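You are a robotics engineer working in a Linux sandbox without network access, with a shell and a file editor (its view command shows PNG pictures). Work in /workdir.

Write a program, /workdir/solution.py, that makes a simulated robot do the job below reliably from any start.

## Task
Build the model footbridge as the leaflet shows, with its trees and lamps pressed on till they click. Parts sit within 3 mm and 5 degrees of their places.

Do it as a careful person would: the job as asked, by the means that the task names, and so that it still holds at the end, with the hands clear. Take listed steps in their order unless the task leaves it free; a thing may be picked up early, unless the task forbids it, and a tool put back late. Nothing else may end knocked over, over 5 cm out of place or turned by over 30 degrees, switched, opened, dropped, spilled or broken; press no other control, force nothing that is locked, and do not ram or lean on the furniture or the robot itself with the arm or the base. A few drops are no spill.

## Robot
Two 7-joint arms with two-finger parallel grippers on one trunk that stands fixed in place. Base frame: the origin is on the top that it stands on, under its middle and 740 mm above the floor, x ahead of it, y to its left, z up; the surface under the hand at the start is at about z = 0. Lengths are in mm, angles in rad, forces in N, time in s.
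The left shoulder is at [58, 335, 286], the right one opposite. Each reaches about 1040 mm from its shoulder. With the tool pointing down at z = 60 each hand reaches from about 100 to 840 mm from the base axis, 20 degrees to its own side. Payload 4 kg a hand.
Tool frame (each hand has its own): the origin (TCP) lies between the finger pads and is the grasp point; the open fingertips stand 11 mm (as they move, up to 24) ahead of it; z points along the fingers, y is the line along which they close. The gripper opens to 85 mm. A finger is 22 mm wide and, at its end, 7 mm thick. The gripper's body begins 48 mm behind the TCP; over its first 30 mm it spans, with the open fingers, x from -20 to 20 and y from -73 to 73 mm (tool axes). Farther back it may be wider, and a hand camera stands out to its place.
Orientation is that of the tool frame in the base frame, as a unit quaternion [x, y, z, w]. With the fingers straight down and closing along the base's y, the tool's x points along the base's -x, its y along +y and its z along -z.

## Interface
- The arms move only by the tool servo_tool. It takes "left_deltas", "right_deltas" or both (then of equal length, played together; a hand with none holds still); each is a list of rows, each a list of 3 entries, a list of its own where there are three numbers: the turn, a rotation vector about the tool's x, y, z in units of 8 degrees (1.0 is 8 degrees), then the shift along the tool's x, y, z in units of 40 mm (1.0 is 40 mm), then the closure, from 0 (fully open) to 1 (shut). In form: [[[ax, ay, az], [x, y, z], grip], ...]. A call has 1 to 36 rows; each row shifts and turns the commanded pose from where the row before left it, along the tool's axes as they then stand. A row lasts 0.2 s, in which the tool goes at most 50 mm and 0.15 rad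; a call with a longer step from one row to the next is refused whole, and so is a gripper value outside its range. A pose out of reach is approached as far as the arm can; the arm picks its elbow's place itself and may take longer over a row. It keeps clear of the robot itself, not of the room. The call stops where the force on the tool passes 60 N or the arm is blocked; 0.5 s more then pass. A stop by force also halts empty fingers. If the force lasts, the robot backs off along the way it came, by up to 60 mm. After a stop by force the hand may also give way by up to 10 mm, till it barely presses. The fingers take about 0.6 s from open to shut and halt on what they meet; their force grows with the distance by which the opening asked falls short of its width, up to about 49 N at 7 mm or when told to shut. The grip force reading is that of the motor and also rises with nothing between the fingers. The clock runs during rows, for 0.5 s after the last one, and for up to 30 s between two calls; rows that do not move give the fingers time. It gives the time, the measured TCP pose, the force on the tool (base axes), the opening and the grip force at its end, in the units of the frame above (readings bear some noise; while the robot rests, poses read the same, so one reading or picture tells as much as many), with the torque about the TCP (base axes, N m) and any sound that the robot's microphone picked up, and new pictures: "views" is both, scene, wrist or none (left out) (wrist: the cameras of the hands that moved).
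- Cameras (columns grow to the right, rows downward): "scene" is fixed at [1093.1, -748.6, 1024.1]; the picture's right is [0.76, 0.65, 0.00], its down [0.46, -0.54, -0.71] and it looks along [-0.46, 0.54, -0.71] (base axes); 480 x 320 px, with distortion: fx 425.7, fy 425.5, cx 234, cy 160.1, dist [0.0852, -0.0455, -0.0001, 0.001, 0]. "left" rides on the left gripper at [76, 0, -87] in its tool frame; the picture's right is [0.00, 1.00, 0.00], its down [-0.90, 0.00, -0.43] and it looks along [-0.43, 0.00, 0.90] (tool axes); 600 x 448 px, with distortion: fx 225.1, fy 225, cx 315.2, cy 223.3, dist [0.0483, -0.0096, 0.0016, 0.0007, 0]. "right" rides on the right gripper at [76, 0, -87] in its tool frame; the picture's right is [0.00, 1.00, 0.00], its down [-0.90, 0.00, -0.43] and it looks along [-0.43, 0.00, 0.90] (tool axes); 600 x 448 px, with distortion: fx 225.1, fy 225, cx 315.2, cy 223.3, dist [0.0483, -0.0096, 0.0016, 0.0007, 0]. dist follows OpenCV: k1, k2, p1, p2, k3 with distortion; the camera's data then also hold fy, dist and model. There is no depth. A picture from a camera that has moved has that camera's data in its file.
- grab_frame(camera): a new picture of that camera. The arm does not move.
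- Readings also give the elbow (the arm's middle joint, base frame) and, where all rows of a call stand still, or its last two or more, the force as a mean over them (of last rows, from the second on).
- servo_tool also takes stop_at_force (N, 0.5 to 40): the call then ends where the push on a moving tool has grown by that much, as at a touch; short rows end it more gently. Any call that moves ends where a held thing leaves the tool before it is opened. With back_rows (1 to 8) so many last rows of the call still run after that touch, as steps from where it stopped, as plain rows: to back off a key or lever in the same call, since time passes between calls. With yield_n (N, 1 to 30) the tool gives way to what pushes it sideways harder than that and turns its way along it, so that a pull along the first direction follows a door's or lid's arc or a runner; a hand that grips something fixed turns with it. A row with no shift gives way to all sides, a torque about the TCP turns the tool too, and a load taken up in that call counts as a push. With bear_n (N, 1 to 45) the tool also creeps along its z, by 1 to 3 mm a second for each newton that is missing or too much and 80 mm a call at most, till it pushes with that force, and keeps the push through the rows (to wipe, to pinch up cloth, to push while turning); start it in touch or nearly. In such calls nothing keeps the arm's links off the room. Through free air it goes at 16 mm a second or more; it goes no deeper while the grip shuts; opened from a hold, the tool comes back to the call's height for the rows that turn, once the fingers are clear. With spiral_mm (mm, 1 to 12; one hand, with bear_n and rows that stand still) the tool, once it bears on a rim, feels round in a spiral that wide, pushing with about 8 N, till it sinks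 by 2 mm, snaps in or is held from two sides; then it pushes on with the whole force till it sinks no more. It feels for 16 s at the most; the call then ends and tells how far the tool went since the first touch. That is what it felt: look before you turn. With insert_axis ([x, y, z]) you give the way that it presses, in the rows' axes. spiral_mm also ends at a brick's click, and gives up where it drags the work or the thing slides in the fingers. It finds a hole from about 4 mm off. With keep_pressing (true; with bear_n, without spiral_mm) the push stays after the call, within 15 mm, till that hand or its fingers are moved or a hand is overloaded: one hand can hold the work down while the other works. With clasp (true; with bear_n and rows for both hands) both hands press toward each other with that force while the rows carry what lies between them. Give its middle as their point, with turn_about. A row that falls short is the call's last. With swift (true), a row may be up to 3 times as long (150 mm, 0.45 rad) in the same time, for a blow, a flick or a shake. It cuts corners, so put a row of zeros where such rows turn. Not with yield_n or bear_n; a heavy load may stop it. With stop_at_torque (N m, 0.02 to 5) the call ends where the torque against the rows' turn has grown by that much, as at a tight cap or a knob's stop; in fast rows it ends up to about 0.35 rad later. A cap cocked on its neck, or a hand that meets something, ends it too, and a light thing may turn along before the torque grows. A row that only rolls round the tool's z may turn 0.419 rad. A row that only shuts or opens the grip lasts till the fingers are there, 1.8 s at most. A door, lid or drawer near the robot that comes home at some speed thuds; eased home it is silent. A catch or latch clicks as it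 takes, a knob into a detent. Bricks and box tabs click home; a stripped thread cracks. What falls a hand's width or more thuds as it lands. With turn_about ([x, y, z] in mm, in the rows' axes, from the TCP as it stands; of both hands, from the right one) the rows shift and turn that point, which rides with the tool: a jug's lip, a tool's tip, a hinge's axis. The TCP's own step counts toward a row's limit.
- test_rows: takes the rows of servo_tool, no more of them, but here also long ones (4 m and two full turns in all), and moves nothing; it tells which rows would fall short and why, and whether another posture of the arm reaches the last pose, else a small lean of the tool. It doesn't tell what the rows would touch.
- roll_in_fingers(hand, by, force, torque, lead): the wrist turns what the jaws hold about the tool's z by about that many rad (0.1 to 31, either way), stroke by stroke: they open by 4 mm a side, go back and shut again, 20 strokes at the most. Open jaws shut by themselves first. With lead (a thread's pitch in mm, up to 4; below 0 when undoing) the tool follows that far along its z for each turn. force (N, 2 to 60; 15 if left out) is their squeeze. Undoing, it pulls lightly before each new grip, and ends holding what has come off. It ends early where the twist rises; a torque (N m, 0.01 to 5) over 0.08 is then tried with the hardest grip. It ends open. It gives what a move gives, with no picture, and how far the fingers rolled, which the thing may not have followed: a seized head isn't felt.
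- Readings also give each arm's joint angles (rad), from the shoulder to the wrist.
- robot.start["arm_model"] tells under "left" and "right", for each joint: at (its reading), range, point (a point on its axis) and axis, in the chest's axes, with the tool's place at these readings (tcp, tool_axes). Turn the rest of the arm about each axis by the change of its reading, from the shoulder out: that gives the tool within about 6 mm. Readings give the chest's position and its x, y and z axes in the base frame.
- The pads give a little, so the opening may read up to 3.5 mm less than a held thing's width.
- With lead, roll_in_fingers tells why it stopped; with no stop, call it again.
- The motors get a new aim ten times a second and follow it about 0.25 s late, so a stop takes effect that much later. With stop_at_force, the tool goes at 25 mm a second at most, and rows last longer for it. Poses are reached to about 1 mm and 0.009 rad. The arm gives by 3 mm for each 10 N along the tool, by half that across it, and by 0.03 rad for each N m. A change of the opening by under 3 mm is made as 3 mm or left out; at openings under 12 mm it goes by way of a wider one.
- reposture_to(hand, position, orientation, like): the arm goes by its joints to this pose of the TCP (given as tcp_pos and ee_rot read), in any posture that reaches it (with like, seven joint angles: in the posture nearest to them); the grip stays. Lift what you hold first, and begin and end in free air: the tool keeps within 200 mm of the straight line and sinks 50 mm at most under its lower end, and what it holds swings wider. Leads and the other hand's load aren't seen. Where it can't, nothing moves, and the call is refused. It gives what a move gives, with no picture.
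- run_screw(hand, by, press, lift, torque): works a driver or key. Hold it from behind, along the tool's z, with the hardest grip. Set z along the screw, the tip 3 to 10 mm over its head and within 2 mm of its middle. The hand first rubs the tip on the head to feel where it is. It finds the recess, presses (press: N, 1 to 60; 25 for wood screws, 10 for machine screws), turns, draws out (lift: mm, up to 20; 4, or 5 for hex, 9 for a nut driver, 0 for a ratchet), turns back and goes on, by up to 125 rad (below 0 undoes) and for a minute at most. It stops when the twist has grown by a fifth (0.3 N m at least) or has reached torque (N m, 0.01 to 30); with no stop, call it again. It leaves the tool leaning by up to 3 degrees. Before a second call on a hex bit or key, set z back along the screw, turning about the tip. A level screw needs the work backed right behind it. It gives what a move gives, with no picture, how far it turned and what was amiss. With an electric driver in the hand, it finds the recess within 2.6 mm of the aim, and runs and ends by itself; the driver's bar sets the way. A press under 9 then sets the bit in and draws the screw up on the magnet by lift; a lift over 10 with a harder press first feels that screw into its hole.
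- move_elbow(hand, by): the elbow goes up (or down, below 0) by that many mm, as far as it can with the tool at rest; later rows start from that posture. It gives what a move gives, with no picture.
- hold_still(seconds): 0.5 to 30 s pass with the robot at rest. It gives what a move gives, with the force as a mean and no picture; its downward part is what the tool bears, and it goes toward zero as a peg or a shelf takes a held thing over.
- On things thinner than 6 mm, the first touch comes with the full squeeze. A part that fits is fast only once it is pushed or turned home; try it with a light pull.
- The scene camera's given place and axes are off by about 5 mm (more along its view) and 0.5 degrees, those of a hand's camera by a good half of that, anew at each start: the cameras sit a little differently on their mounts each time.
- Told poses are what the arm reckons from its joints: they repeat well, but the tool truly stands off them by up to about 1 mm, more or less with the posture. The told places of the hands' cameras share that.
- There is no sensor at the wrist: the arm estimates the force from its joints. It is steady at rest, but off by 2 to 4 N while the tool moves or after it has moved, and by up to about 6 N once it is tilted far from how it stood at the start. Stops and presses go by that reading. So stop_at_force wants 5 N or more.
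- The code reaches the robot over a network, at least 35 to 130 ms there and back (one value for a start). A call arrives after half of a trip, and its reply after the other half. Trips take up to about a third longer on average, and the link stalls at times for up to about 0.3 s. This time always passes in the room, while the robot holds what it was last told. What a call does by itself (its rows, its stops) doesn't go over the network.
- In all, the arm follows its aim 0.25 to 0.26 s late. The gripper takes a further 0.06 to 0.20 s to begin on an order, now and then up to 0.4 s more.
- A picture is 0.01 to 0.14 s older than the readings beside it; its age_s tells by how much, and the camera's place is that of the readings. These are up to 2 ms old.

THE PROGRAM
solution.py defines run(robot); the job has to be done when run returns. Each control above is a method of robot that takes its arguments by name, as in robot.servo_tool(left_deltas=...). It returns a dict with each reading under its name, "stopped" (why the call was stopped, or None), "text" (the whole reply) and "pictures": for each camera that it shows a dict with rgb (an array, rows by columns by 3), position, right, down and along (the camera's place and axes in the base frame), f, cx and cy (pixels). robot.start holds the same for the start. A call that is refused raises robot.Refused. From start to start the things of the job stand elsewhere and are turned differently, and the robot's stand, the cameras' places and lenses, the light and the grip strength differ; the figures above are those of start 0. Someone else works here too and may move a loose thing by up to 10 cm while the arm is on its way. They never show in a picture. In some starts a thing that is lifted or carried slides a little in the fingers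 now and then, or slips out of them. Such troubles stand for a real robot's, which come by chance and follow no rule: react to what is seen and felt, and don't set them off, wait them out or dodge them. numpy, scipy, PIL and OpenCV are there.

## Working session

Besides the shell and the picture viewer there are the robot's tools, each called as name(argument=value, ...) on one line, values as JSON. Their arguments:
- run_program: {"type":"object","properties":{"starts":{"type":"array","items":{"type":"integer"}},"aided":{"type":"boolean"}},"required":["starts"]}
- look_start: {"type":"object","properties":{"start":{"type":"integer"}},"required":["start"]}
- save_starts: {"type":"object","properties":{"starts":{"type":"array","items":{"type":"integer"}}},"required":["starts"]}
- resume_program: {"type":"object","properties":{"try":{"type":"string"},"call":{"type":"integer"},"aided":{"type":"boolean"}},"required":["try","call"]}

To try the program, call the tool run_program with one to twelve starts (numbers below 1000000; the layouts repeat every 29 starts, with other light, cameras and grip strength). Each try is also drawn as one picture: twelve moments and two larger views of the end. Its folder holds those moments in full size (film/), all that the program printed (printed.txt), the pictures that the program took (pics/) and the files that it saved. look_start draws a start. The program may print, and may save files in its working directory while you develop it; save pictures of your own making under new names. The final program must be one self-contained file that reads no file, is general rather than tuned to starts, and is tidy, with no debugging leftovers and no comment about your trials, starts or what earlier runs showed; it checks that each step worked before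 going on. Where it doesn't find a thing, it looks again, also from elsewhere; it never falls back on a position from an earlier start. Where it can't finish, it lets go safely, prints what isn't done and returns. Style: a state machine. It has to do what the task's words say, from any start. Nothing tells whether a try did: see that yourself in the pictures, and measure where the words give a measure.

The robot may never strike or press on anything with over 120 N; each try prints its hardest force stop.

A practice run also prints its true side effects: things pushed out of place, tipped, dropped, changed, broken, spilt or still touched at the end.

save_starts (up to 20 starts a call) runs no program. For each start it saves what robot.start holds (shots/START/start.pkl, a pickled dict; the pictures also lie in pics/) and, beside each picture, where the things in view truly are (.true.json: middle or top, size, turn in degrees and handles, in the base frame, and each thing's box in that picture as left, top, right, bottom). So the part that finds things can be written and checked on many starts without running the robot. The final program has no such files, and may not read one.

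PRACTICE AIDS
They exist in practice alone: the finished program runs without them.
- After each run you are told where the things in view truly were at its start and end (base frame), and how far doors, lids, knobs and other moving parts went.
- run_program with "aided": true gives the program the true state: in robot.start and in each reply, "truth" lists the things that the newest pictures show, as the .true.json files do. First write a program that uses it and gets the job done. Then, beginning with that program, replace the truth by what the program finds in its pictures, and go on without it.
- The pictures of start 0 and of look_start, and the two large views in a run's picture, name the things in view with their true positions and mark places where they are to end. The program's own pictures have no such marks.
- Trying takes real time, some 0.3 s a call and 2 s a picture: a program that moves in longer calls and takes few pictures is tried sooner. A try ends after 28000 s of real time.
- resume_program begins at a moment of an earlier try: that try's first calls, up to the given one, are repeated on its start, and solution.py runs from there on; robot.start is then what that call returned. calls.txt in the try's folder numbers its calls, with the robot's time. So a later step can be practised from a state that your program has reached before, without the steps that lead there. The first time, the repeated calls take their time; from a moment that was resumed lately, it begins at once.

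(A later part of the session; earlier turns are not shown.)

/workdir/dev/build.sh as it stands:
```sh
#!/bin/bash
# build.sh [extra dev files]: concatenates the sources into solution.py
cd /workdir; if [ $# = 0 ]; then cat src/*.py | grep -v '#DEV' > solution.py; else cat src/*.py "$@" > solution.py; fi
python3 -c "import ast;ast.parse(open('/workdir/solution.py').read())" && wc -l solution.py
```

```bash
cd /workdir && cat src/e_arm.py; cat dev/hooks.py; ls dev; ls runs/032_start252 | head; tail -40 runs/032_start252/calls.txt
```

```text
# ---------------------------------------------------------------- the arms

OPEN = 85.3


def tool_pose(place, camera_heading):
    """The tool pointing straight down, with its camera on the given side."""
    return shift(place) @ turn(Z, camera_heading) @ frame(np.diag([1.0, -1.0, -1.0]))


def attitude(pose):
    """How the tool leans from straight down, as a rotation vector, and the heading of its camera."""
    lean = aligning(-Z, pose[:3, 2])
    return rotvec(lean), heading(lean[:3, :3].T @ pose[:3, 0])


def sweep(start, end, long_way=False, step=45.0):
    """Poses that lead from one to another, a row apart; the turn about the vertical may go the long way round."""
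    (lean, side), (last_lean, last_side) = attitude(start), attitude(end)
    spin = (last_side - side + 180) % 360 - 180
    spin -= 360 * np.sign(spin) * long_way
    angle = 1.15 * np.linalg.norm(last_lean - lean) + np.radians(abs(spin))
    count = int(np.ceil(max(apart(start, end)[0] / step, angle / 0.145, 1e-6)))
    return [twist([*(lean + t * (last_lean - lean)), *(start[:3, 3] + t * (end[:3, 3] - start[:3, 3]))])
            @ tool_pose((0, 0, 0), side + t * spin) for t in np.arange(1, count + 1) / count]


def at_height(pose, height):
    return shift(0, 0, max(height - pose[2, 3], 0)) @ pose


def rows(path, opening):
    """The rows of servo_tool that lead from a path's first pose along the others."""
    steps, closure = [inverse(a) @ b for a, b in zip(path, path[1:])], 1 - opening / OPEN
    return [[(rotvec(step) / np.radians(8)).tolist(), (step[:3, 3] / 40).tolist(), closure] for step in steps]


class Chain:
    """The joints of one arm, to foresee how it follows a path; the fence lists balls that its links keep off."""

    def __init__(self, model, chest):
        self.zero, self.limits = np.array(model["at"]), np.array(model["range"])
        self.points = carry(chest, model["point"])
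        self.axes = np.array(model["axis"]) @ chest[:3, :3].T
        self.tool = chest @ frame(np.array(model["tool_axes"]).T, model["tcp"])
        self.shoulder = self.points[1]
        self.fence = np.zeros((0, 4))

    def forward(self, joints):
        """The tool's pose, and a point on each joint's axis with that axis."""
        turns = np.tile(np.eye(4), (7, 1, 1))
        turns[:, :3, :3] = Rotation.from_rotvec(self.axes * (joints - self.zero)[:, None]).as_matrix()
        turns[:, :3, 3] = self.points - np.einsum("nij,nj->ni", turns[:, :3, :3], self.points)
        links = np.array(list(itertools.accumulate(turns, np.matmul)))
        points = np.einsum("nij,nj->ni", links[:, :3, :3], self.points) + links[:, :3, 3]
        return links[-1] @ self.tool, points, np.einsum("nij,nj->ni", links[:, :3, :3], self.axes)

    def solve(self, joints, pose):
        """The posture nearest to the given one that reaches a pose close by, or None."""
        for _ in range(7):
            tool, points, axes = self.forward(joints)
            miss = np.concatenate([(pose - tool)[:3, 3] / 300, rotvec(pose[:3, :3] @ tool[:3, :3].T)])
            if np.abs(miss).max() < 0.004:
                return joints
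            rates = np.hstack([np.cross(axes, tool[:3, 3] - points) / 300, axes])
            joints = joints + rates @ np.linalg.solve(rates.T @ rates + 1e-3 * np.eye(6), miss)
        return None

    def links(self, joints):
        """Points along the upper arm and the forearm."""
        shoulder, elbow, wrist = self.forward(joints)[1][1::2]
        return np.vstack([np.linspace(shoulder, elbow, 20), np.linspace(elbow, wrist, 20)])

    def room(self, joints):
        """How far the joints are from their stops, and the middle of the links from the fence."""
        margins = np.ptp(self.limits, axis=1) / 2 - np.abs(joints - self.limits.mean(1))
        clearances = np.linalg.norm(self.links(joints)[:, None] - self.fence[:, :3], axis=2) - self.fence[:, 3]
        return np.array([min(margins.min(), joints[3] - 0.24), clearances.min(initial=np.inf)])

    def follows(self, joints, path):
        """Whether the arm gets along a path by the least joint motion, with no joint running out."""
        least = np.minimum((0.04, 52), self.room(joints) - (0.02, 2))
        for pose in path:
            joints = self.solve(joints, pose)
            if joints is None or np.any(self.room(joints) < least):
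                return False
        return True


class Arm:
    """One arm with its gripper and camera; tool is the measured pose and aim the commanded one."""

    def __init__(self, robot, hand):
        self.robot, self.hand, self.side = robot, hand, 1 if hand == "left" else -1
        start = robot.start
        self.chain = Chain(start["arm_model"][hand], frame(np.array(start["chest axes"]).T, start["chest position"]))
        self.home = shift(self.chain.shoulder * [1, 1, 0]) @ tool_pose((345, 180 * self.side, 330), 0)
        self.home_joints = np.array([-0.48, 0.2, 0, 1.6, 0, 1.34, 0.48])
        self.opening, self.sounds = OPEN, ""
        self.read(start)
        self.mount = Mount(start["pictures"][hand], self.tool)

    def read(self, reply):
        hand = self.hand
        self.aim = self.tool = frame(Rotation.from_quat(reply[hand + "_ee_rot"]).as_matrix(), reply[hand + "_tcp_pos"])
        self.joints = np.array(reply[hand + "_joint angles"])
        self.width, self.force = reply[hand + "_width"], np.linalg.norm(reply[hand + "_ft_force"])
        self.stopped = reply.get("stopped")
        self.sounds += str(reply.get("heard", ""))

    @property
    def body(self):
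        return gripper_shape(round(self.width), True), self.tool

    def posture_at(self, pose):
        """The joint angles with which the arm would reach a pose from its home, or None."""
        joints = self.home_joints
        for between in sweep(self.home, pose)[::-3][::-1]:
            joints = self.chain.solve(joints, between)
            if joints is None:
                return None
        joints = (joints + np.pi) % (2 * np.pi) - np.pi
        return joints if np.all(self.chain.room(joints) > (0.14, 64)) else None

    def take_home_posture(self):
        """Goes home by the joints, which also sets the elbow back over the hand."""
        try:
            self.read(self.robot.reposture_to(hand=self.hand, position=self.home[:3, 3].tolist(),
                                              orientation=Rotation.from_matrix(self.home[:3, :3]).as_quat().tolist(),
                                              like=self.home_joints.tolist()))
        except self.robot.Refused:
            return False
        return not self.stopped

    def can_run(self, path):
        """Whether the robot itself expects to reach every pose of a path."""
        poses = path[::-(len(path) // 36 + 1)][::-1]
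        try:
            reply = self.robot.test_rows(**{self.hand + "_deltas": rows([self.aim, *poses], self.opening)})
        except self.robot.Refused:
            return False
        return "fall short" not in reply["text"]

    def move(self, path, opening=None, rest=0, **options):
        """Runs along a path and rests there for some rows; tells whether it got through without a stop."""
        if opening is not None:
            self.opening = float(np.clip(opening, 0, OPEN))
        path = [self.aim, *path]
        path += path[-1:] * rest
        for first in range(0, len(path) - 1, 36):
            stretch = path[first:first + 37]
            self.read(self.robot.servo_tool(**{self.hand + "_deltas": rows(stretch, self.opening)}, **options))
            distance, angle = apart(self.tool, stretch[-1])
            if self.stopped:
                return False
            if distance < 1.5 and angle < 1:
                self.aim = blend(stretch[-1], self.tool, 0.3)
            elif self.force > 15 and "bear_n" not in options:
                self.aim = stretch[-1]
            if distance > 10 or angle > 3:
                return False
        return True

    def steer(self, pose, opening=None, step=25, **options):
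        return self.move(sweep(self.aim, pose, step=step), opening, rest=2, **options)

    def grip(self, opening):
        self.move([], opening, rest=3)

    def feel(self, way, force, step):
        """Shifts the tool by a vector till it meets something with a force; tells whether it did."""
        start = self.aim
        if self.move(sweep(start, shift(way) @ start, step=step), stop_at_force=force):
            return False
        on_line = shift(unit(way) * ((self.tool - start)[:3, 3] @ unit(way))) @ start
        if apart(on_line, self.tool)[0] < 1.5:
            self.aim = blend(on_line, self.tool, 0.3)
        return True

    def bear(self, force, path=(), **options):
        """Presses straight down, along a path or for a while."""
        self.move(path, rest=2 if path else 10, bear_n=force, insert_axis=(-self.aim[2, :3]).tolist(), **options)

    @property
    def has_bumped(self):
        return bool(self.stopped) and "left the tool" not in self.stopped

    @property
    def heard_click(self):
        return "click" in self.sounds or "snap" in self.sounds

    def view(self, picture=None):
        picture = picture or self.robot.grab_frame(camera=self.hand)["pictures"][self.hand]
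        return View(picture, self.mount, self.tool, self.width)


# ---- development hooks
import pickle, time, traceback
import warnings; warnings.filterwarnings('ignore',message='Gimbal')
np.set_printoptions(precision=2, suppress=True, linewidth=200)
LOG=open('log.txt','w'); SNAPS=[]; B=[None]; CUR=['']; CALLS=[0]
def log(*a): print(*a,file=LOG,flush=True)
def pshow(T): return '%s r%s'%(T[:3,3],np.degrees(rotvec(T)))
def eshow(T): return '%s e%s'%(T[:3,3].round(1),np.degrees(Rotation.from_matrix(T[:3,:3]).as_euler('xyz')).round(1))
def wsnap():
    b=B[0]; w=b.world; j=b.transfer
    return dict(baseboard=w.baseboard,board=w.board,leaflet=w.leaflet,extent=w.extent,
        parts=[(p.kind.name,p.pose,w.places.index(p.place) if p.place else None) for p in w.parts],
        job=j and dict(kind=j.part.kind.name,index=w.parts.index(j.part) if j.part in w.parts else None,held=j.held,planned=j.grasp.held,width=j.grasp.width,place=w.places.index(j.place) if j.place else None,end=j.end,hand=j.arm.hand),
        mounts={a.hand:(a.mount.error,a.mount.board_hue) for a in b.arms},arms={a.hand:(a.tool,a.joints,a.width) for a in b.arms})
def wrap(owner,name,after):
    old=owner[name] if isinstance(owner,dict) else getattr(owner,name)
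    def new(*a,**k):
        r=old(*a,**k); after(r,*a,**k); return r
    if isinstance(owner,dict): owner[name]=new
    else: setattr(owner,name,new)
def on_view(v,arm,picture=None):
    n=len(SNAPS); cv2.imwrite('v%03d.png'%n,np.ascontiguousarray(v.rgb[:,:,::-1]))
    pic=dict(right=v.told[:3,0],down=v.told[:3,1],along=v.told[:3,2],position=v.told[:3,3],f=v.focal[0],fy=v.focal[1],cx=v.centre[0],cy=v.centre[1],dist=v.dist)
    SNAPS.append(dict(pic=pic,hand=arm.hand,tool=arm.tool,width=arm.width,state=CUR[0],world=wsnap())); v.number=n
    log('  view',n,arm.hand)
wrap(Arm,'view',on_view)
def on_read(r,arm,reply):
    if B[0] is None: return
    CALLS[0]+=1; j=B[0].transfer; extra=''
    if j and CUR[0] in('align','seat','press') and j.arm is arm:
        try:
            g=j.goal(B[0].world); p=arm.tool@j.held; extra=' off %s %.2f'%(B[0].world.baseboard[:3,:3].T@(p-g)[:3,3],apart(p,g)[1])
        except Exception: pass
    odd={k:v for k,v in reply.items() if not k.startswith(('left','right','chest','stopped in','stops so')) and k not in('t','text','stopped','pictures','arm_model')}
    log('  t%.1f %s tcp%s w%.1f g%.0f F%s%s %s %s'%(reply['t'],arm.hand[0],arm.tool[:3,3].round(1),arm.width,reply[arm.hand+'_gripper_force'],np.round(reply[arm.hand+'_ft_force'],0),extra,(reply.get('stopped') or '').replace('the force on the tool changed by as much as was asked','touch')[:200].split('; the commanded')[0],odd or ''))
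    known=('t:','left_','right_','chest')
    rest=[l for l in reply.get('text','').split('\n') if l.strip() and not l.startswith(known) and 'joints allow' not in l and not l.startswith(('stopped in','heard','stops so','the '))]
    if rest: log('     text:',' | '.join(rest)[:400])
wrap(Arm,'read',on_read)
wrap(Marks,'follow',lambda r,m,view,held,*a,**k: log('  slide: best %.2f held %.2f'%m.debug[:2],pshow(m.debug[2]@inverse(held)),'SLID'*int(r[1])))
wrap(globals(),'hold_support',lambda r,view,shape,held,*a: log('  hold: from planned',pshow(held@inverse(B[0].transfer.grasp.held)),'support %.2f'%r))
wrap(globals(),'settle',lambda r,kind,views,pose,levels,screens,*a,**k: CUR[0]=='approach' and log('  settle: change %.1f %.1f'%kind.mismatch(r,pose),'support %.2f %d'%edge_support(views,kind.shape,r,screens)))
wrap(World,'fit_baseboard',lambda r,w,views,*a: log('  baseboard',r is not None and eshow(r),'support %.2f %d'%edge_support(views,BASEBOARD.shape,w.baseboard if r is None else r,w.screens())))
wrap(World,'refit',lambda r,w,part,*a,**k: log('  refit',part.kind.name,eshow(inverse(w.baseboard)@part.pose),'support',r and round(r,2)))
wrap(World,'forget',lambda r,w,part: log('  FORGET',part.kind.name,part.middle.round()))
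wrap(World,'calibrate',lambda r,w,views: log('  calibrate',r,len(views),pshow(views[0].mount.error),eshow(w.baseboard)))
wrap(World,'find_bench',lambda r,w,views: log('  bench',r,w.board is not None and eshow(w.board),w.leaflet is not None and eshow(w.leaflet),w.extent and np.round(w.extent)))
wrap(World,'find_missing',lambda r,w,views,*a,**k: log('\n'.join('  part %s %s %s %s'%(p.kind.name,p.middle.round(1),eshow(p.pose).split(' e')[1],'%.2f c%.2f'%(p.seen.support,p.seen.colour) if hasattr(p,'seen') else '') for p in w.parts if not p.place)))
def on_plan(j,pl,places,patience):
    if j:
        tool=j.part.pose@inverse(j.held); end=j.goal(pl.world)@inverse(j.held)
        log('  plan'+'!'*(patience>1)+'BOLD'*(patience>4),j.part.kind.name,j.part.middle.round(),j.arm.hand,'place',pl.world.places.index(j.place) if j.place else eshow(j.end),'cost %.0f width %d open %.0f/%.0f lean %.0f/%.0f cam %.0f/%.0f'%(j.cost,j.grasp.width,j.opening,j.release,lean(tool),lean(end),attitude(tool)[1],attitude(end)[1]),'tcp in part',inverse(j.held)[:3,3])
wrap(Planner,'next_transfer',on_plan)
wrap(Planner,'making_way',lambda j,pl,part: on_plan(j,pl,None,2))
wrap(Planner,'dragging',lambda r,pl,part: log('  DRAG',r and (r[0].hand,eshow(r[1]),r[2])))
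wrap(World,'way_onto_board',lambda r,w: log('  way onto board',r))
wrap(Builder,'drive',lambda r,b,arm,end,*a,**k: r or log('  NO DRIVE',arm.hand,eshow(end),arm.joints,k))
def can_run(self,path):
    poses = path[::-(len(path) // 36 + 1)][::-1]
    try: reply = self.robot.test_rows(**{self.hand + "_deltas": rows([self.aim, *poses], self.opening)})
    except self.robot.Refused as e: log('  CANT refused',str(e)[:200]); return False
    if "fall short" in reply["text"]: log('  CANT',reply["text"][:300].replace('\n',' '))
    return "fall short" not in reply["text"]
Arm.can_run=can_run
def staged(name):
    old=getattr(Builder,name)
    def new(self):
        CUR[0]=name; t=time.process_time(); log(name.upper()); r=old(self)
        if time.process_time()-t>3: log('  cpu %.0f s'%(time.process_time()-t))
        return r
    setattr(Builder,name,new)
for s_ in State:
    if s_ is not State.DONE: staged(s_.name.lower())
exec(EXTRA) if 'EXTRA' in globals() else None
wrap(Builder,'setback',lambda r,b,reason,*a,**k: log('  SETBACK',reason))
def run(robot):
    b=Builder(robot); B[0]=b
    try: b.run()
    except Exception: traceback.print_exc(file=LOG); print(traceback.format_exc()[-900:])
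    finally:
        pickle.dump(dict(snaps=SNAPS,end=wsnap(),start={k:v for k,v in robot.start.items() if k!='pictures'}),open('snaps.pkl','wb')); LOG.flush()
        print('views',len(SNAPS),'calls',CALLS[0],'cpu %.0f'%time.process_time())
ba.py
build.sh
c1.py
c2.py
c3.py
c4.py
c5.py
e1.py
e2.py
e3.py
e4.py
ed.py
ev.sh
h1.py
h2.py
h3.py
h4.py
h5.py
hooks.py
k1.py
l1.py
l2.py
l3.py
l4.py
l5.py
l6.py
lg.sh
lib0.py
m1.py
m2.py
m3.py
m4.py
m5.py
m6.py
m7.py
meas.py
mont.py
mount0.pkl
only_trees.py
p1.py
p2.py
p3.py
p4.py
p5.py
p6.py
p7.py
q1.py
q2.py
q3.py
q4.py
r1.py
r2.py
r3.py
r4.py
r5.py
r6.py
s1.py
s10.py
s2.py
s3.py
s4.py
s5.py
s6.py
s7.py
s8.py
s9.py
src_old
st.py
t1.py
top.py
v1.py
v2.py
x11.py
x_drag.py
x_drop.py
x_flip.py
x_look.py
calls.txt
film
film.png
pics
printed.txt
solution.py
189 329.3 s servo_tool
190 330.8 s servo_tool
191 330.9 s grab_frame
192 332.5 s servo_tool
193 332.7 s test_rows
194 340.4 s servo_tool
195 342.4 s servo_tool
196 345.8 s servo_tool
197 345.8 s grab_frame
198 349.2 s servo_tool
199 352.0 s servo_tool
200 353.5 s servo_tool
201 355.5 s servo_tool
202 357.0 s servo_tool
203 357.1 s grab_frame
204 365.2 s test_rows
205 369.1 s servo_tool
206 371.1 s reposture_to
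207 371.2 s test_rows
208 377.1 s servo_tool
209 379.3 s servo_tool
210 379.3 s grab_frame
211 380.7 s servo_tool
212 383.7 s servo_tool
213 384.8 s servo_tool
214 386.2 s servo_tool
215 386.2 s grab_frame
216 387.8 s servo_tool
217 387.9 s test_rows
218 394.1 s servo_tool
219 396.1 s servo_tool
220 396.1 s grab_frame
221 399.0 s servo_tool
222 400.7 s servo_tool
223 402.1 s servo_tool
224 403.9 s servo_tool
225 405.4 s servo_tool
226 405.5 s grab_frame
227 421.3 s test_rows
228 425.1 s servo_tool
```

```bash
cd /workdir && cp solution.py /tmp/solution_032.py && dev/build.sh dev/hooks.py && cat dev/lg.sh && cat dev/x_drop.py dev/x_flip.py | head -80
```

```text
2514 solution.py
#!/bin/bash
# lg.sh run pattern before after [nth]: log lines round the nth match
f=$(ls -d /workdir/runs/$1*/ | head -1)log.txt; [ -d /workdir/runs/$1 ] && f=/workdir/runs/$1/log.txt; n=$(grep -n "$2" $f | sed -n "${5:-1}p" | cut -d: -f1); a=$((n-$3)); [ $a -lt 1 ] && a=1
sed -n "${a},$((n+$4))p" $f | grep -v "^  view\|^  cpu" | sed 's/\[ */[/g; s/ *\]/]/g; s/  */ /g; s/\. / /g; s/\.\]/]/g; s/stopped in row \([0-9]*\) ([a-z]* hand)/row\1/; s/support/s/' | cut -c1-200

# ---- stress test: lets parts fall on their way, and skips steps
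DROPS=dict(DROPS); RNG=[None]
def open_places(self):
    return next(filter(None,([p for p in self.steps[i] if p.part is None] for i in STEPS)),[])
World.open_places=open_places
old_carry=Builder.carry
def carry_(self):
    j=self.transfer; k=j.part.kind.name
    if RNG[0] is None: RNG[0]=np.random.default_rng(int(abs(self.arms[0].mount.error[0,3])*1e5))
    if (j.place or globals().get('EARLY')) and DROPS.get(k,0)>0 and RNG[0].random()<CHANCE:
        DROPS[k]-=1; arm=j.arm
        for o in self.arms:
            if o is not arm: self.park(o)
        path=next(self.planner.routes(arm,arm.joints,arm.aim,j.hover(self.world),j,400),None)
        if path:
            n=min(RNG[0].integers(3,9),len(path)) if globals().get('EARLY') else RNG[0].integers(1,len(path)+1); arm.move(path[:n]); arm.grip(j.grasp.width+14); arm.grip(0)
            log('  DROPPED',k,n,len(path),carry(arm.tool@j.held,j.part.kind.shape.middle)); print('dropped',k,carry(arm.tool@j.held,j.part.kind.shape.middle).round())
            if self.has_slipped_out(): return self.lost('slipped out')
    return old_carry(self)
Builder.carry=carry_

# ---- test: lays the stairs on their steps first
World.open_places=lambda self: next(filter(None,([p for p in self.steps[i] if p.part is None] for i in STEPS)),[])
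old_choose=Builder.choose; FL=[2]
def choose_(self):
    up=[p for p in self.world.loose(STAIR) if p.pose[2,2]>0.8]
    if FL[0] and up and not self.world.traces:
        FL[0]-=1; self.planner.patience=PATIENT
        self.transfer=self.planner.staging(up[0],up[0].middle,[aligning((0.96,0,-0.28),Z)])
        if self.transfer: log('  FLIPPING'); return State.APPROACH
    return old_choose(self)
Builder.choose=choose_
Builder.inspect=lambda self: State.FINISH
```

run_program(starts=[252,260])

```text
start 252: the program ran to its end; ended at 416 s after 221 calls; force stops 0; side effects: none; picture: runs/033_start252/film.png
truly, at the start (base frame, mm): bridge baseboard middle [455.0, -70.0, 25.0], turned 90.0 degrees; bridge deck middle [610.0, -70.0, 20.0], turned 90.0 degrees; bridge pier middle [497.0, 194.0, 36.0], turned 40.0 degrees; bridge stair middle [427.0, 370.0, 17.0], turned 5.0 degrees; bridge truss middle [505.0, -380.0, 55.0], turned -180.0 degrees; bridge pier middle [572.0, 194.0, 36.0], turned 52.0 degrees; bridge stair middle [323.0, 268.0, 17.0], turned -104.0 degrees; bridge truss middle [505.0, -435.0, 55.0], turned -180.0 degrees; cross beam middle [651.0, -294.0, 17.0], turned -144.0 degrees; cross beam middle [341.0, -134.0, 5.0], turned 179.0 degrees; cross beam middle [560.0, -307.0, 17.0], turned 125.0 degrees; model street lamp middle [625.0, 105.0, 54.0], turned 90.0 degrees; model tree middle [604.0, 258.0, 27.0], turned 57.0 degrees; model street lamp middle [625.0, 160.0, 54.0], turned 90.0 degrees; model tree middle [651.0, 356.0, 15.0], turned 7.0 degrees; bridge project board middle [525.0, -70.0, 11.0], turned 90.0 degrees
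truly, at the end (base frame, mm): bridge baseboard middle [455.0, -70.0, 25.0], turned 90.0 degrees; bridge deck middle [455.0, -69.0, 72.0], turned 90.0 degrees; bridge pier middle [455.0, 35.0, 52.0], turned -90.0 degrees; bridge stair middle [455.0, 88.0, 54.0], turned -90.0 degrees; bridge truss middle [505.0, -380.0, 55.0], turned -180.0 degrees; bridge pier middle [455.0, -175.0, 52.0], turned 90.0 degrees; bridge stair middle [579.0, -167.0, 29.0], turned 89.0 degrees; bridge truss middle [505.0, -435.0, 55.0], turned -180.0 degrees; cross beam middle [651.0, -294.0, 17.0], turned -144.0 degrees; cross beam middle [415.0, -321.0, 17.0], turned 60.0 degrees; cross beam middle [560.0, -307.0, 17.0], turned 125.0 degrees; model street lamp middle [625.0, 105.0, 54.0], turned 90.0 degrees; model tree middle [603.0, 261.0, 27.0], turned 108.0 degrees; model street lamp middle [625.0, 160.0, 54.0], turned 90.0 degrees; model tree middle [651.0, 356.0, 15.0], turned 7.0 degrees; orange t-shirt middle [180.0, -544.0, 39.0], its own corners (two of the hem, then the upper outer ends) [[185.0, -463.0, 6.0], [203.0, -539.0, 5.0], [82.0, -560.0, 5.0], [253.0, -483.0, 7.0]], the middle of its top edge [128.0, -636.0, 6.0], 17% lying open
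Setback: the stair wasn't reached
Setback: the stair wasn't reached
Setback: the stair wasn't reached
Setback: the stair wasn't reached
Setback: the stair wasn't reached
Setback: the stair wasn't reached
Setback: the stair wasn't reached
Setback: the stair wasn't reached
Setback: the stair wasn't reached
Setback: the stair wasn't reached
Setback: the stair wasn't reached
Setback: the stair wasn't reached
Setback: the stair wasn't reached
Setback: the stair wasn't reached
Not in place: stair, truss, truss, cross beam, cross beam, cross beam, tree, tree, lamp, lamp
views 50 calls 129 cpu 517

start 260: the program ran to its end; ended at 890 s after 479 calls; force stops 0; side effects: none; picture: runs/033_start260/film.png
truly, at the start (base frame, mm): bridge baseboard middle [450.0, -68.0, 25.0], turned 89.0 degrees; bridge deck middle [605.0, -70.0, 20.0], turned 89.0 degrees; bridge pier middle [576.0, 237.0, 36.0], turned -138.0 degrees; bridge stair middle [613.0, 380.0, 26.0], turned -31.0 degrees; bridge truss middle [497.0, -378.0, 55.0], turned 179.0 degrees; bridge pier middle [493.0, 277.0, 36.0], turned 158.0 degrees; bridge stair middle [390.0, 296.0, 38.0], turned -25.0 degrees; bridge truss middle [497.0, -433.0, 55.0], turned 179.0 degrees; cross beam middle [416.0, -322.0, 17.0], turned 91.0 degrees; cross beam middle [598.0, -284.0, 17.0], turned 89.0 degrees; cross beam middle [626.0, -330.0, 17.0], turned -106.0 degrees; model street lamp middle [622.0, 105.0, 54.0], turned 89.0 degrees; model tree middle [538.0, 362.0, 15.0], turned 97.0 degrees; model street lamp middle [623.0, 160.0, 54.0], turned 89.0 degrees; model tree middle [673.0, 269.0, 27.0], turned -77.0 degrees; bridge leaflet middle [229.0, -26.0, 133.0], turned 92.0 degrees
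truly, at the end (base frame, mm): bridge baseboard middle [450.0, -68.0, 25.0], turned 89.0 degrees; bridge deck middle [450.0, -68.0, 72.0], turned 89.0 degrees; bridge pier middle [448.0, -173.0, 52.0], turned 89.0 degrees; bridge stair middle [448.0, -226.0, 54.0], turned 89.0 degrees; bridge truss middle [472.0, -68.0, 111.0], turned -91.0 degrees; bridge pier middle [451.0, 37.0, 52.0], turned 89.0 degrees; bridge stair middle [452.0, 89.0, 54.0], turned -91.0 degrees; bridge truss middle [428.0, -67.0, 111.0], turned -91.0 degrees; cross beam middle [449.0, -138.0, 149.0], turned 89.0 degrees; cross beam middle [450.0, -68.0, 149.0], turned 89.0 degrees; cross beam middle [450.0, 2.0, 149.0], turned -91.0 degrees; model street lamp middle [501.0, -239.0, 70.0], turned 94.0 degrees; model tree middle [399.0, 92.0, 73.0], turned 27.0 degrees; model street lamp middle [505.0, 101.0, 70.0], turned 89.0 degrees; model tree middle [395.0, -228.0, 73.0], turned 102.0 degrees; orange t-shirt middle [180.0, -544.0, 39.0], its own corners (two of the hem, then the upper outer ends) [[185.0, -463.0, 6.0], [203.0, -539.0, 5.0], [82.0, -560.0, 5.0], [253.0, -483.0, 7.0]], the middle of its top edge [127.0, -636.0, 6.0], 17% lying open
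Setback: the pier slipped out
Setback: the stair slid in the fingers
Setback: the tree slid in the fingers
The footbridge is built.
views 102 calls 297 cpu 186
```

```bash
cd /workdir && dev/lg.sh 033_start252 "wasn't reached" 40 30; tail -12 runs/033_start252/log.txt
```

```text
 t359.1 l tcp[399.9 514.3 328.6] w85.0 g0 F[0 -1 -0] 
 t360.8 l tcp[401.3 514 330.4] w85.0 g0 F[0 -1 -2] 
 t366.9 r tcp[313.2 260 105.5] w59.8 g0 F[0 0 -0] 
 t369.2 r tcp[313.5 259.9 75.2] w59.8 g0 F[0 1 2] 
 settle: change 2.4 0.3 s 0.78 549
 settle: change 3.4 0.3 s 0.79 549
 settle: change 2.8 0.3 s 0.79 549
GRASP
 t370.6 r tcp[315.6 259.3 75.1] w56.7 g0 F[-1 1 1] 
 t373.6 r tcp[315.9 259.9 28.9] w56.7 g0 F[0 1 1] 
 t374.6 r tcp[316 259.7 30.1] w44.1 g0 F[0 1 0] 
 t376.1 r tcp[316 259.7 29.9] w39.9 g45 F[0 1 0] 
 hold: from planned [-0.18 0.31 1.22] r[0.03 -0.14 0.26] s 0.73
 t377.8 r tcp[316.2 259.6 51.2] w39.9 g45 F[1 1 -2] 
CARRY
 t384.0 r tcp[582.2 -159 78.4] w39.9 g44 F[0 1 -1] 
 t386.0 r tcp[583.6 -158.1 55.4] w39.9 g44 F[0 -1 1] 
ALIGN
 slide: best 0.72 held 0.71 [-0.06 0.03 0] r[-0.13 0.06 -0.06] 
 hold: from planned [-0.36 0.34 1.27] r[-0.14 -0.06 0.12] s 0.69
 t388.9 r tcp[583.7 -157.5 45] w39.9 g44 F[0 -0 1] off [0.66 0.26 3.03] 0.29 
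SEAT
 t390.8 r tcp[584.3 -157.3 42.2] w39.9 g45 F[-0 -1 2] off [0.84 -0.34 0.25] 0.32 row6: touch 
RELEASE
 t392.1 r tcp[584.3 -157.3 42.2] w47.9 g0 F[0 -0 1] 
 t393.9 r tcp[584 -157.7 88.1] w47.9 g0 F[-0 0 -1] 
 t395.4 r tcp[584 -157.7 88] w59.8 g0 F[-0 0 -1] 
CHECK
 refit stair [-96.3 -98.7 0.9] e[90 -0.2 -0.8] s 0.74
CHOOSE
 plan stair [579 -167 29] right place [577.7 -123.3 12] e[0 0 -150.2] cost 137 width 60 open 78/68 lean 30/60 cam -1/120 tcp in part [0 11.36 20.86]
APPROACH
 NO DRIVE right [602.6 -168.1 119.9] e[-179.8 30.1 -0.9] [0.28 0.79 -0.06 1.42 0.05 0.94 -0.36] {}
 t416.3 r tcp[406.4 -515.5 331] w84.7 g0 F[2 2 -1] 
 NO DRIVE right [602.6 -168.1 119.9] e[-179.8 30.1 -0.9] [-0.43 0.2 0.08 1.56 -0.01 1.38 0.51] {}
 SETBACK the stair wasn't reached
CHOOSE
 plan stair [579 -167 29] right place [577.7 -123.3 12] e[0 0 -150.2] cost 162 width 60 open 78/68 lean 30/60 cam -1/120 tcp in part [0 11.36 20.86]
APPROACH
 NO DRIVE right [602.6 -168.1 119.9] e[-179.8 30.1 -0.9] [-0.43 0.2 0.08 1.56 -0.01 1.38 0.51] {}
 NO DRIVE right [602.6 -168.1 119.9] e[-179.8 30.1 -0.9] [-0.43 0.2 0.08 1.56 -0.01 1.38 0.51] {}
 SETBACK the stair wasn't reached
CHOOSE
 plan stair [579 -167 29] right place [577.7 -123.3 12] e[0 0 -150.2] cost 187 width 60 open 78/68 lean 30/60 cam -1/120 tcp in part [0 11.36 20.86]
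APPROACH
 NO DRIVE right [602.6 -168.1 119.9] e[-179.8 30.1 -0.9] [-0.43 0.2 0.08 1.56 -0.01 1.38 0.51] {}
 NO DRIVE right [602.6 -168.1 119.9] e[-179.8 30.1 -0.9] [-0.43 0.2 0.08 1.56 -0.01 1.38 0.51] {}
 SETBACK the stair wasn't reached
CHOOSE
 plan stair [579 -167 29] right place [577.7 -123.3 12] e[0 0 -150.2] cost 212 width 60 open 78/68 lean 30/60 cam -1/120 tcp in part [0 11.36 20.86]
APPROACH
 NO DRIVE right [602.6 -168.1 119.9] e[-179.8 30.1 -0.9] [-0.43 0.2 0.08 1.56 -0.01 1.38 0.51] {}
 NO DRIVE right [602.6 -168.1 119.9] e[-179.8 30.1 -0.9] [-0.43 0.2 0.08 1.56 -0.01 1.38 0.51] {}
 SETBACK the stair wasn't reached
CHOOSE
 plan stair [579 -167 29] right place [577.7 -123.3 12] e[0 0 -150.2] cost 237 width 60 open 78/68 lean 30/60 cam -1/120 tcp in part [0 11.36 20.86]
APPROACH
 NO DRIVE right [602.6 -168.1 119.9] e[-179.8 30.1 -0.9] [-0.43 0.2 0.08 1.56 -0.01 1.38 0.51] {}
  NO DRIVE right [ 602.6 -168.1  119.9] e[-179.8   30.1   -0.9] [-0.43  0.2   0.08  1.56 -0.01  1.38  0.51] {}
  SETBACK the stair wasn't reached
  cpu 19 s
CHOOSE
  plan stair [ 579. -167.   29.] right place [ 577.7 -123.3   12. ] e[   0.     0.  -150.2] cost 462 width 60 open 78/68 lean 30/60 cam -1/120 tcp in part [ 0.   11.36 20.86]
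  cpu 9 s
APPROACH
  NO DRIVE right [ 602.6 -168.1  119.9] e[-179.8   30.1   -0.9] [-0.43  0.2   0.08  1.56 -0.01  1.38  0.51] {}
  NO DRIVE right [ 602.6 -168.1  119.9] e[-179.8   30.1   -0.9] [-0.43  0.2   0.08  1.56 -0.01  1.38  0.51] {}
  SETBACK the stair wasn't reached
  cpu 19 s
FINISH
```

```bash
cd /workdir && cat dev/r1.py; echo ------; cat dev/p4.py; echo ------; cat dev/q1.py; dev/lg.sh 033_start252 "^CHOOSE" 0 400 | grep "plan\|SETBACK\|NO DRIVE" | head -20
```

```text
import sys; A2=sys.argv[1:]; sys.argv=sys.argv[:1]
exec(open('/workdir/dev/meas.py').read())
KIND={k.name:k for k in (PIER,DECK,STAIR,TRUSS,BEAM,TREE,LAMP)}
class Run:
    def __init__(s,d):
        s.d=d if '/' in d else '/workdir/runs/'+d; D=pickle.load(open(s.d+'/snaps.pkl','rb')); s.snaps=D['snaps']; s.end=D['end']; s.start=D['start']
    def mounts(s,ws):
        M={}
        for h,(e,hue) in ws['mounts'].items():
            f=[x for x in s.snaps if x['hand']==h][0]; M[h]=Mount(f['pic'],f['tool']); M[h].error=e.copy(); M[h].board_hue=hue
        return M
    def view(s,n,M=None):
        e=s.snaps[n]; M=M or s.mounts(s.end); pic=dict(e['pic']); pic['rgb']=cv2.imread(s.d+'/v%03d.png'%n)[:,:,::-1].copy()
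        v=View(pic,M[e['hand']],e['tool'],e['width']); v.name='%d %s'%(n,e['state']); v.hand=e['hand']; v.state=e['state']; v.job=e['world']['job']; return v
    def world(s,n=None):
        ws=s.end if n is None or n>=len(s.snaps) else s.snaps[n]['world']; w=World(); w.baseboard,w.board,w.leaflet,w.extent=ws['baseboard'],ws['board'],ws['leaflet'],ws['extent']
        for k,p,pl in ws['parts']:
            w.parts.append(Part(KIND[k],p))
            if pl is not None: w.parts[-1].place=w.places[pl]; w.places[pl].part=w.parts[-1]
        return w
def eshow(T): return '%s e%s'%(T[:3,3].round(2),np.degrees(Rotation.from_matrix(T[:3,:3]).as_euler('xyz')).round(2))
def pshow(T): return '%s r%s'%(T[:3,3].round(2),np.degrees(rotvec(T)).round(2))
------
exec(open('/workdir/dev/r1.py').read())
import collections
class FakeRobot:
    def __init__(s,n): s.start=pickle.load(open('/workdir/shots/%d/start.pkl'%(n%29 if n%29!=14 else 43),'rb'))
def setup(name,n):
    r=Run(name); w=r.world(n); arms=[Arm(FakeRobot(int(name.split('start')[1])),h) for h in('right','left')]
    for a in arms: a.aim=a.tool=a.home; a.joints=a.chain.solve(a.home_joints,a.home)
    pl=Planner(w,arms); pl.fence_in(); return r,w,arms,pl
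def why(pl,arm,part,pose,g,spreads):
    w=pl.world; tool=pose@inverse(g.held); j=arm.posture_at(tool)
    if j is None: return 'ik'
    shut=gripper_shape(g.width,True)
    if gap(shut,tool,w.floors(),2)<1.2: return 'floor'
    for q in w.parts:
        if q is not part and gap(shut,tool,[(q.kind.shape,q.pose)],3)<2: return q.kind.name
    if gap(shut,tool,w.things(part),3)<2: return 'leaflet/robot'
    if not pl.hand_room(part,pose,g,spreads): return 'spread'
    if not pl.visit(arm,part,pose,g,spreads): return 'follow'
    return 'ok'
def report(pl,part):
    part.pose=squared(part.kind,part.pose,Y); print(part.kind.name,part.middle.round(),'axis',part.pose[:3,2].round(2))
    for arm,_ in pl.arms_for(part.middle):
        C=collections.defaultdict(collections.Counter)
        for g in grasps(part.kind,part.pose):
            C[(g.width,round(heading((inverse(g.held)[:3,2]@np.array([-Z,X+Y,Z]).T))))][why(pl,arm,part,part.pose,g,SPREADS)]+=1
        print('  ',arm.hand,' '.join('%s:%s'%(k,'OK' if c['ok'] else '/'.join(x for x in c if c[x])) for k,c in sorted(C.items())))
def tshow(j,w):
    if not j: return 'None'
    tool=j.part.pose@inverse(j.held); end=j.goal(w)@inverse(j.held)
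    return '%s %s %s %s cost %.0f width %d open %.0f/%.0f lean %.0f/%.0f tcp %s'%(j.part.kind.name,j.part.middle.round(),j.arm.hand,'seat' if j.place else eshow(j.end),j.cost,j.grasp.width,j.opening,j.release,lean(tool),lean(end),inverse(j.held)[:3,3].round())
if A2 and ':' in A2[0]:
  for a in A2:
    name,n=a.split(':'); r,w,arms,pl=setup(name,int(n)); places=w.open_places()
    for p in w.loose(places[0].kind): report(pl,p)
    t0=time.time(); print(tshow(pl.next_transfer(places,1) or pl.next_transfer(places,4),w),'%.0fs'%(time.time()-t0))
------
exec(open('/workdir/dev/r1.py').read())
import json,os
# views of a plain run, from its pics/ folder
class Plain:
    def __init__(s,name):
        s.d='/workdir/runs/'+name+'/pics/'; s.names=sorted((os.path.basename(f)[:-4] for f in glob.glob(s.d+'*.png') if 'scene' not in f),key=lambda n:int(n.split('_')[0]))
        st=pickle.load(open('/workdir/shots/0/start.pkl','rb')); s.mounts={}
        for h in('left','right'):
            tool=frame(Rotation.from_quat(st[h+'_ee_rot']).as_matrix(),st[h+'_tcp_pos']); s.mounts[h]=Mount(st['pictures'][h],tool)
    def view(s,n,width=85):
        pic=json.load(open(s.d+n+'.json')); pic['rgb']=cv2.imread(s.d+n+'.png')[:,:,::-1].copy(); h=n.split('_')[1]; m=s.mounts[h]
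        v=View(pic,m,told_pose(pic)@inverse(m.told),width); v.name=n; v.hand=h; return v
    def survey(s,base):
        vs=[s.view(n) for n in s.names[:22]]; [v.colours() for v in vs[2:4]]; w=World(); w.baseboard=base; out=[]
        for h in('right','left'):
            seen=[v for v in vs[4:] if v.hand==h][:9]; ok=w.calibrate(seen); out+=seen
        w.find_bench(out); return w,out
def parts(w):
    for k in KIND.values(): print('   '+k.name+''.join(' %s t%.0f s%.2f c%.2f'%(p.middle.round(),angle_between(p.pose[:3,2],Z),p.seen.support,p.seen.colour) for p in w.loose(k) if hasattr(p,'seen'))+' MISS'*w.missing(k),flush=True)
 plan cross beam [341 -134 4] right place [414.8 -320.4 12] e[0 0 -120.1] cost 61 width 58 open 76/66 lean 0/0 cam -2/-120 tcp in part [0 0 21.57]
 hold: from planned [-0.55 0.19 0.01] r[-0.05 0.09 0.05] s 0.80
 hold: from planned [-0.64 0.1 0.2] r[-0.08 -0.02 0.14] s 0.78
 plan pier [496 194 36] left place 0 cost 10 width 30 open 48/38 lean 0/0 cam 130/-0 tcp in part [0 0 36.74]
 hold: from planned [-1.31 0.3 0.43] r[0.3 0.56 0.46] s 0.47
 hold: from planned [-1.23 0.54 0.47] r[0.44 0.76 0.34] s 0.49
 plan pier [571 194 36] left place 1 cost 12 width 30 open 48/38 lean 0/0 cam -39/-0 tcp in part [0 0 36.74]
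 hold: from planned [-0.19 0.48 0.05] r[-0.11 -0.2 -0.14] s 0.60
 hold: from planned [-0.47 0.52 0.07] r[-0.19 0.14 -0.15] s 0.53
 plan deck [610 -71 20] right place 2 cost 18 width 58 open 76/66 lean 0/0 cam 90/90 tcp in part [0 0 22.07]
 hold: from planned [0.06 0.16 0.33] r[-0.13 -0.19 0.25] s 0.59
 hold: from planned [0.11 0.16 0.43] r[-0.16 -0.2 0.24] s 0.64
 plan stair [426 370 17] left place [442.2 191.5 12] e[0 0 -30.1] cost 127 width 40 open 58/48 lean 45/45 cam -85/-120 tcp in part [10 -11.8 43.1]
 hold: from planned [1.02 0.82 -0.33] r[0.89 0.41 0.2] s 0.77
 hold: from planned [0.73 0.91 0.17] r[1.13 0.21 0.3] s 0.62
 plan stair [442 191 38] left place 3 cost 22 width 34 open 52/42 lean 1/0 cam 150/90 tcp in part [14 0 41.38]
 hold: from planned [0.42 0.1 -0.34] r[-0.39 -0.09 0.23] s 0.44
 hold: from planned [0.23 0.44 -0.49] r[-0.14 -0.12 -0.03] s 0.42
 plan stair [322 268 17] right place [552.2 -168.3 29] e[90 0 89.8] cost 102 width 40 open 58/48 lean 0/0 cam 166/-0 tcp in part [10 11.69 31.3]
 hold: from planned [-0.18 0.31 1.22] r[0.03 -0.14 0.26] s 0.73
```

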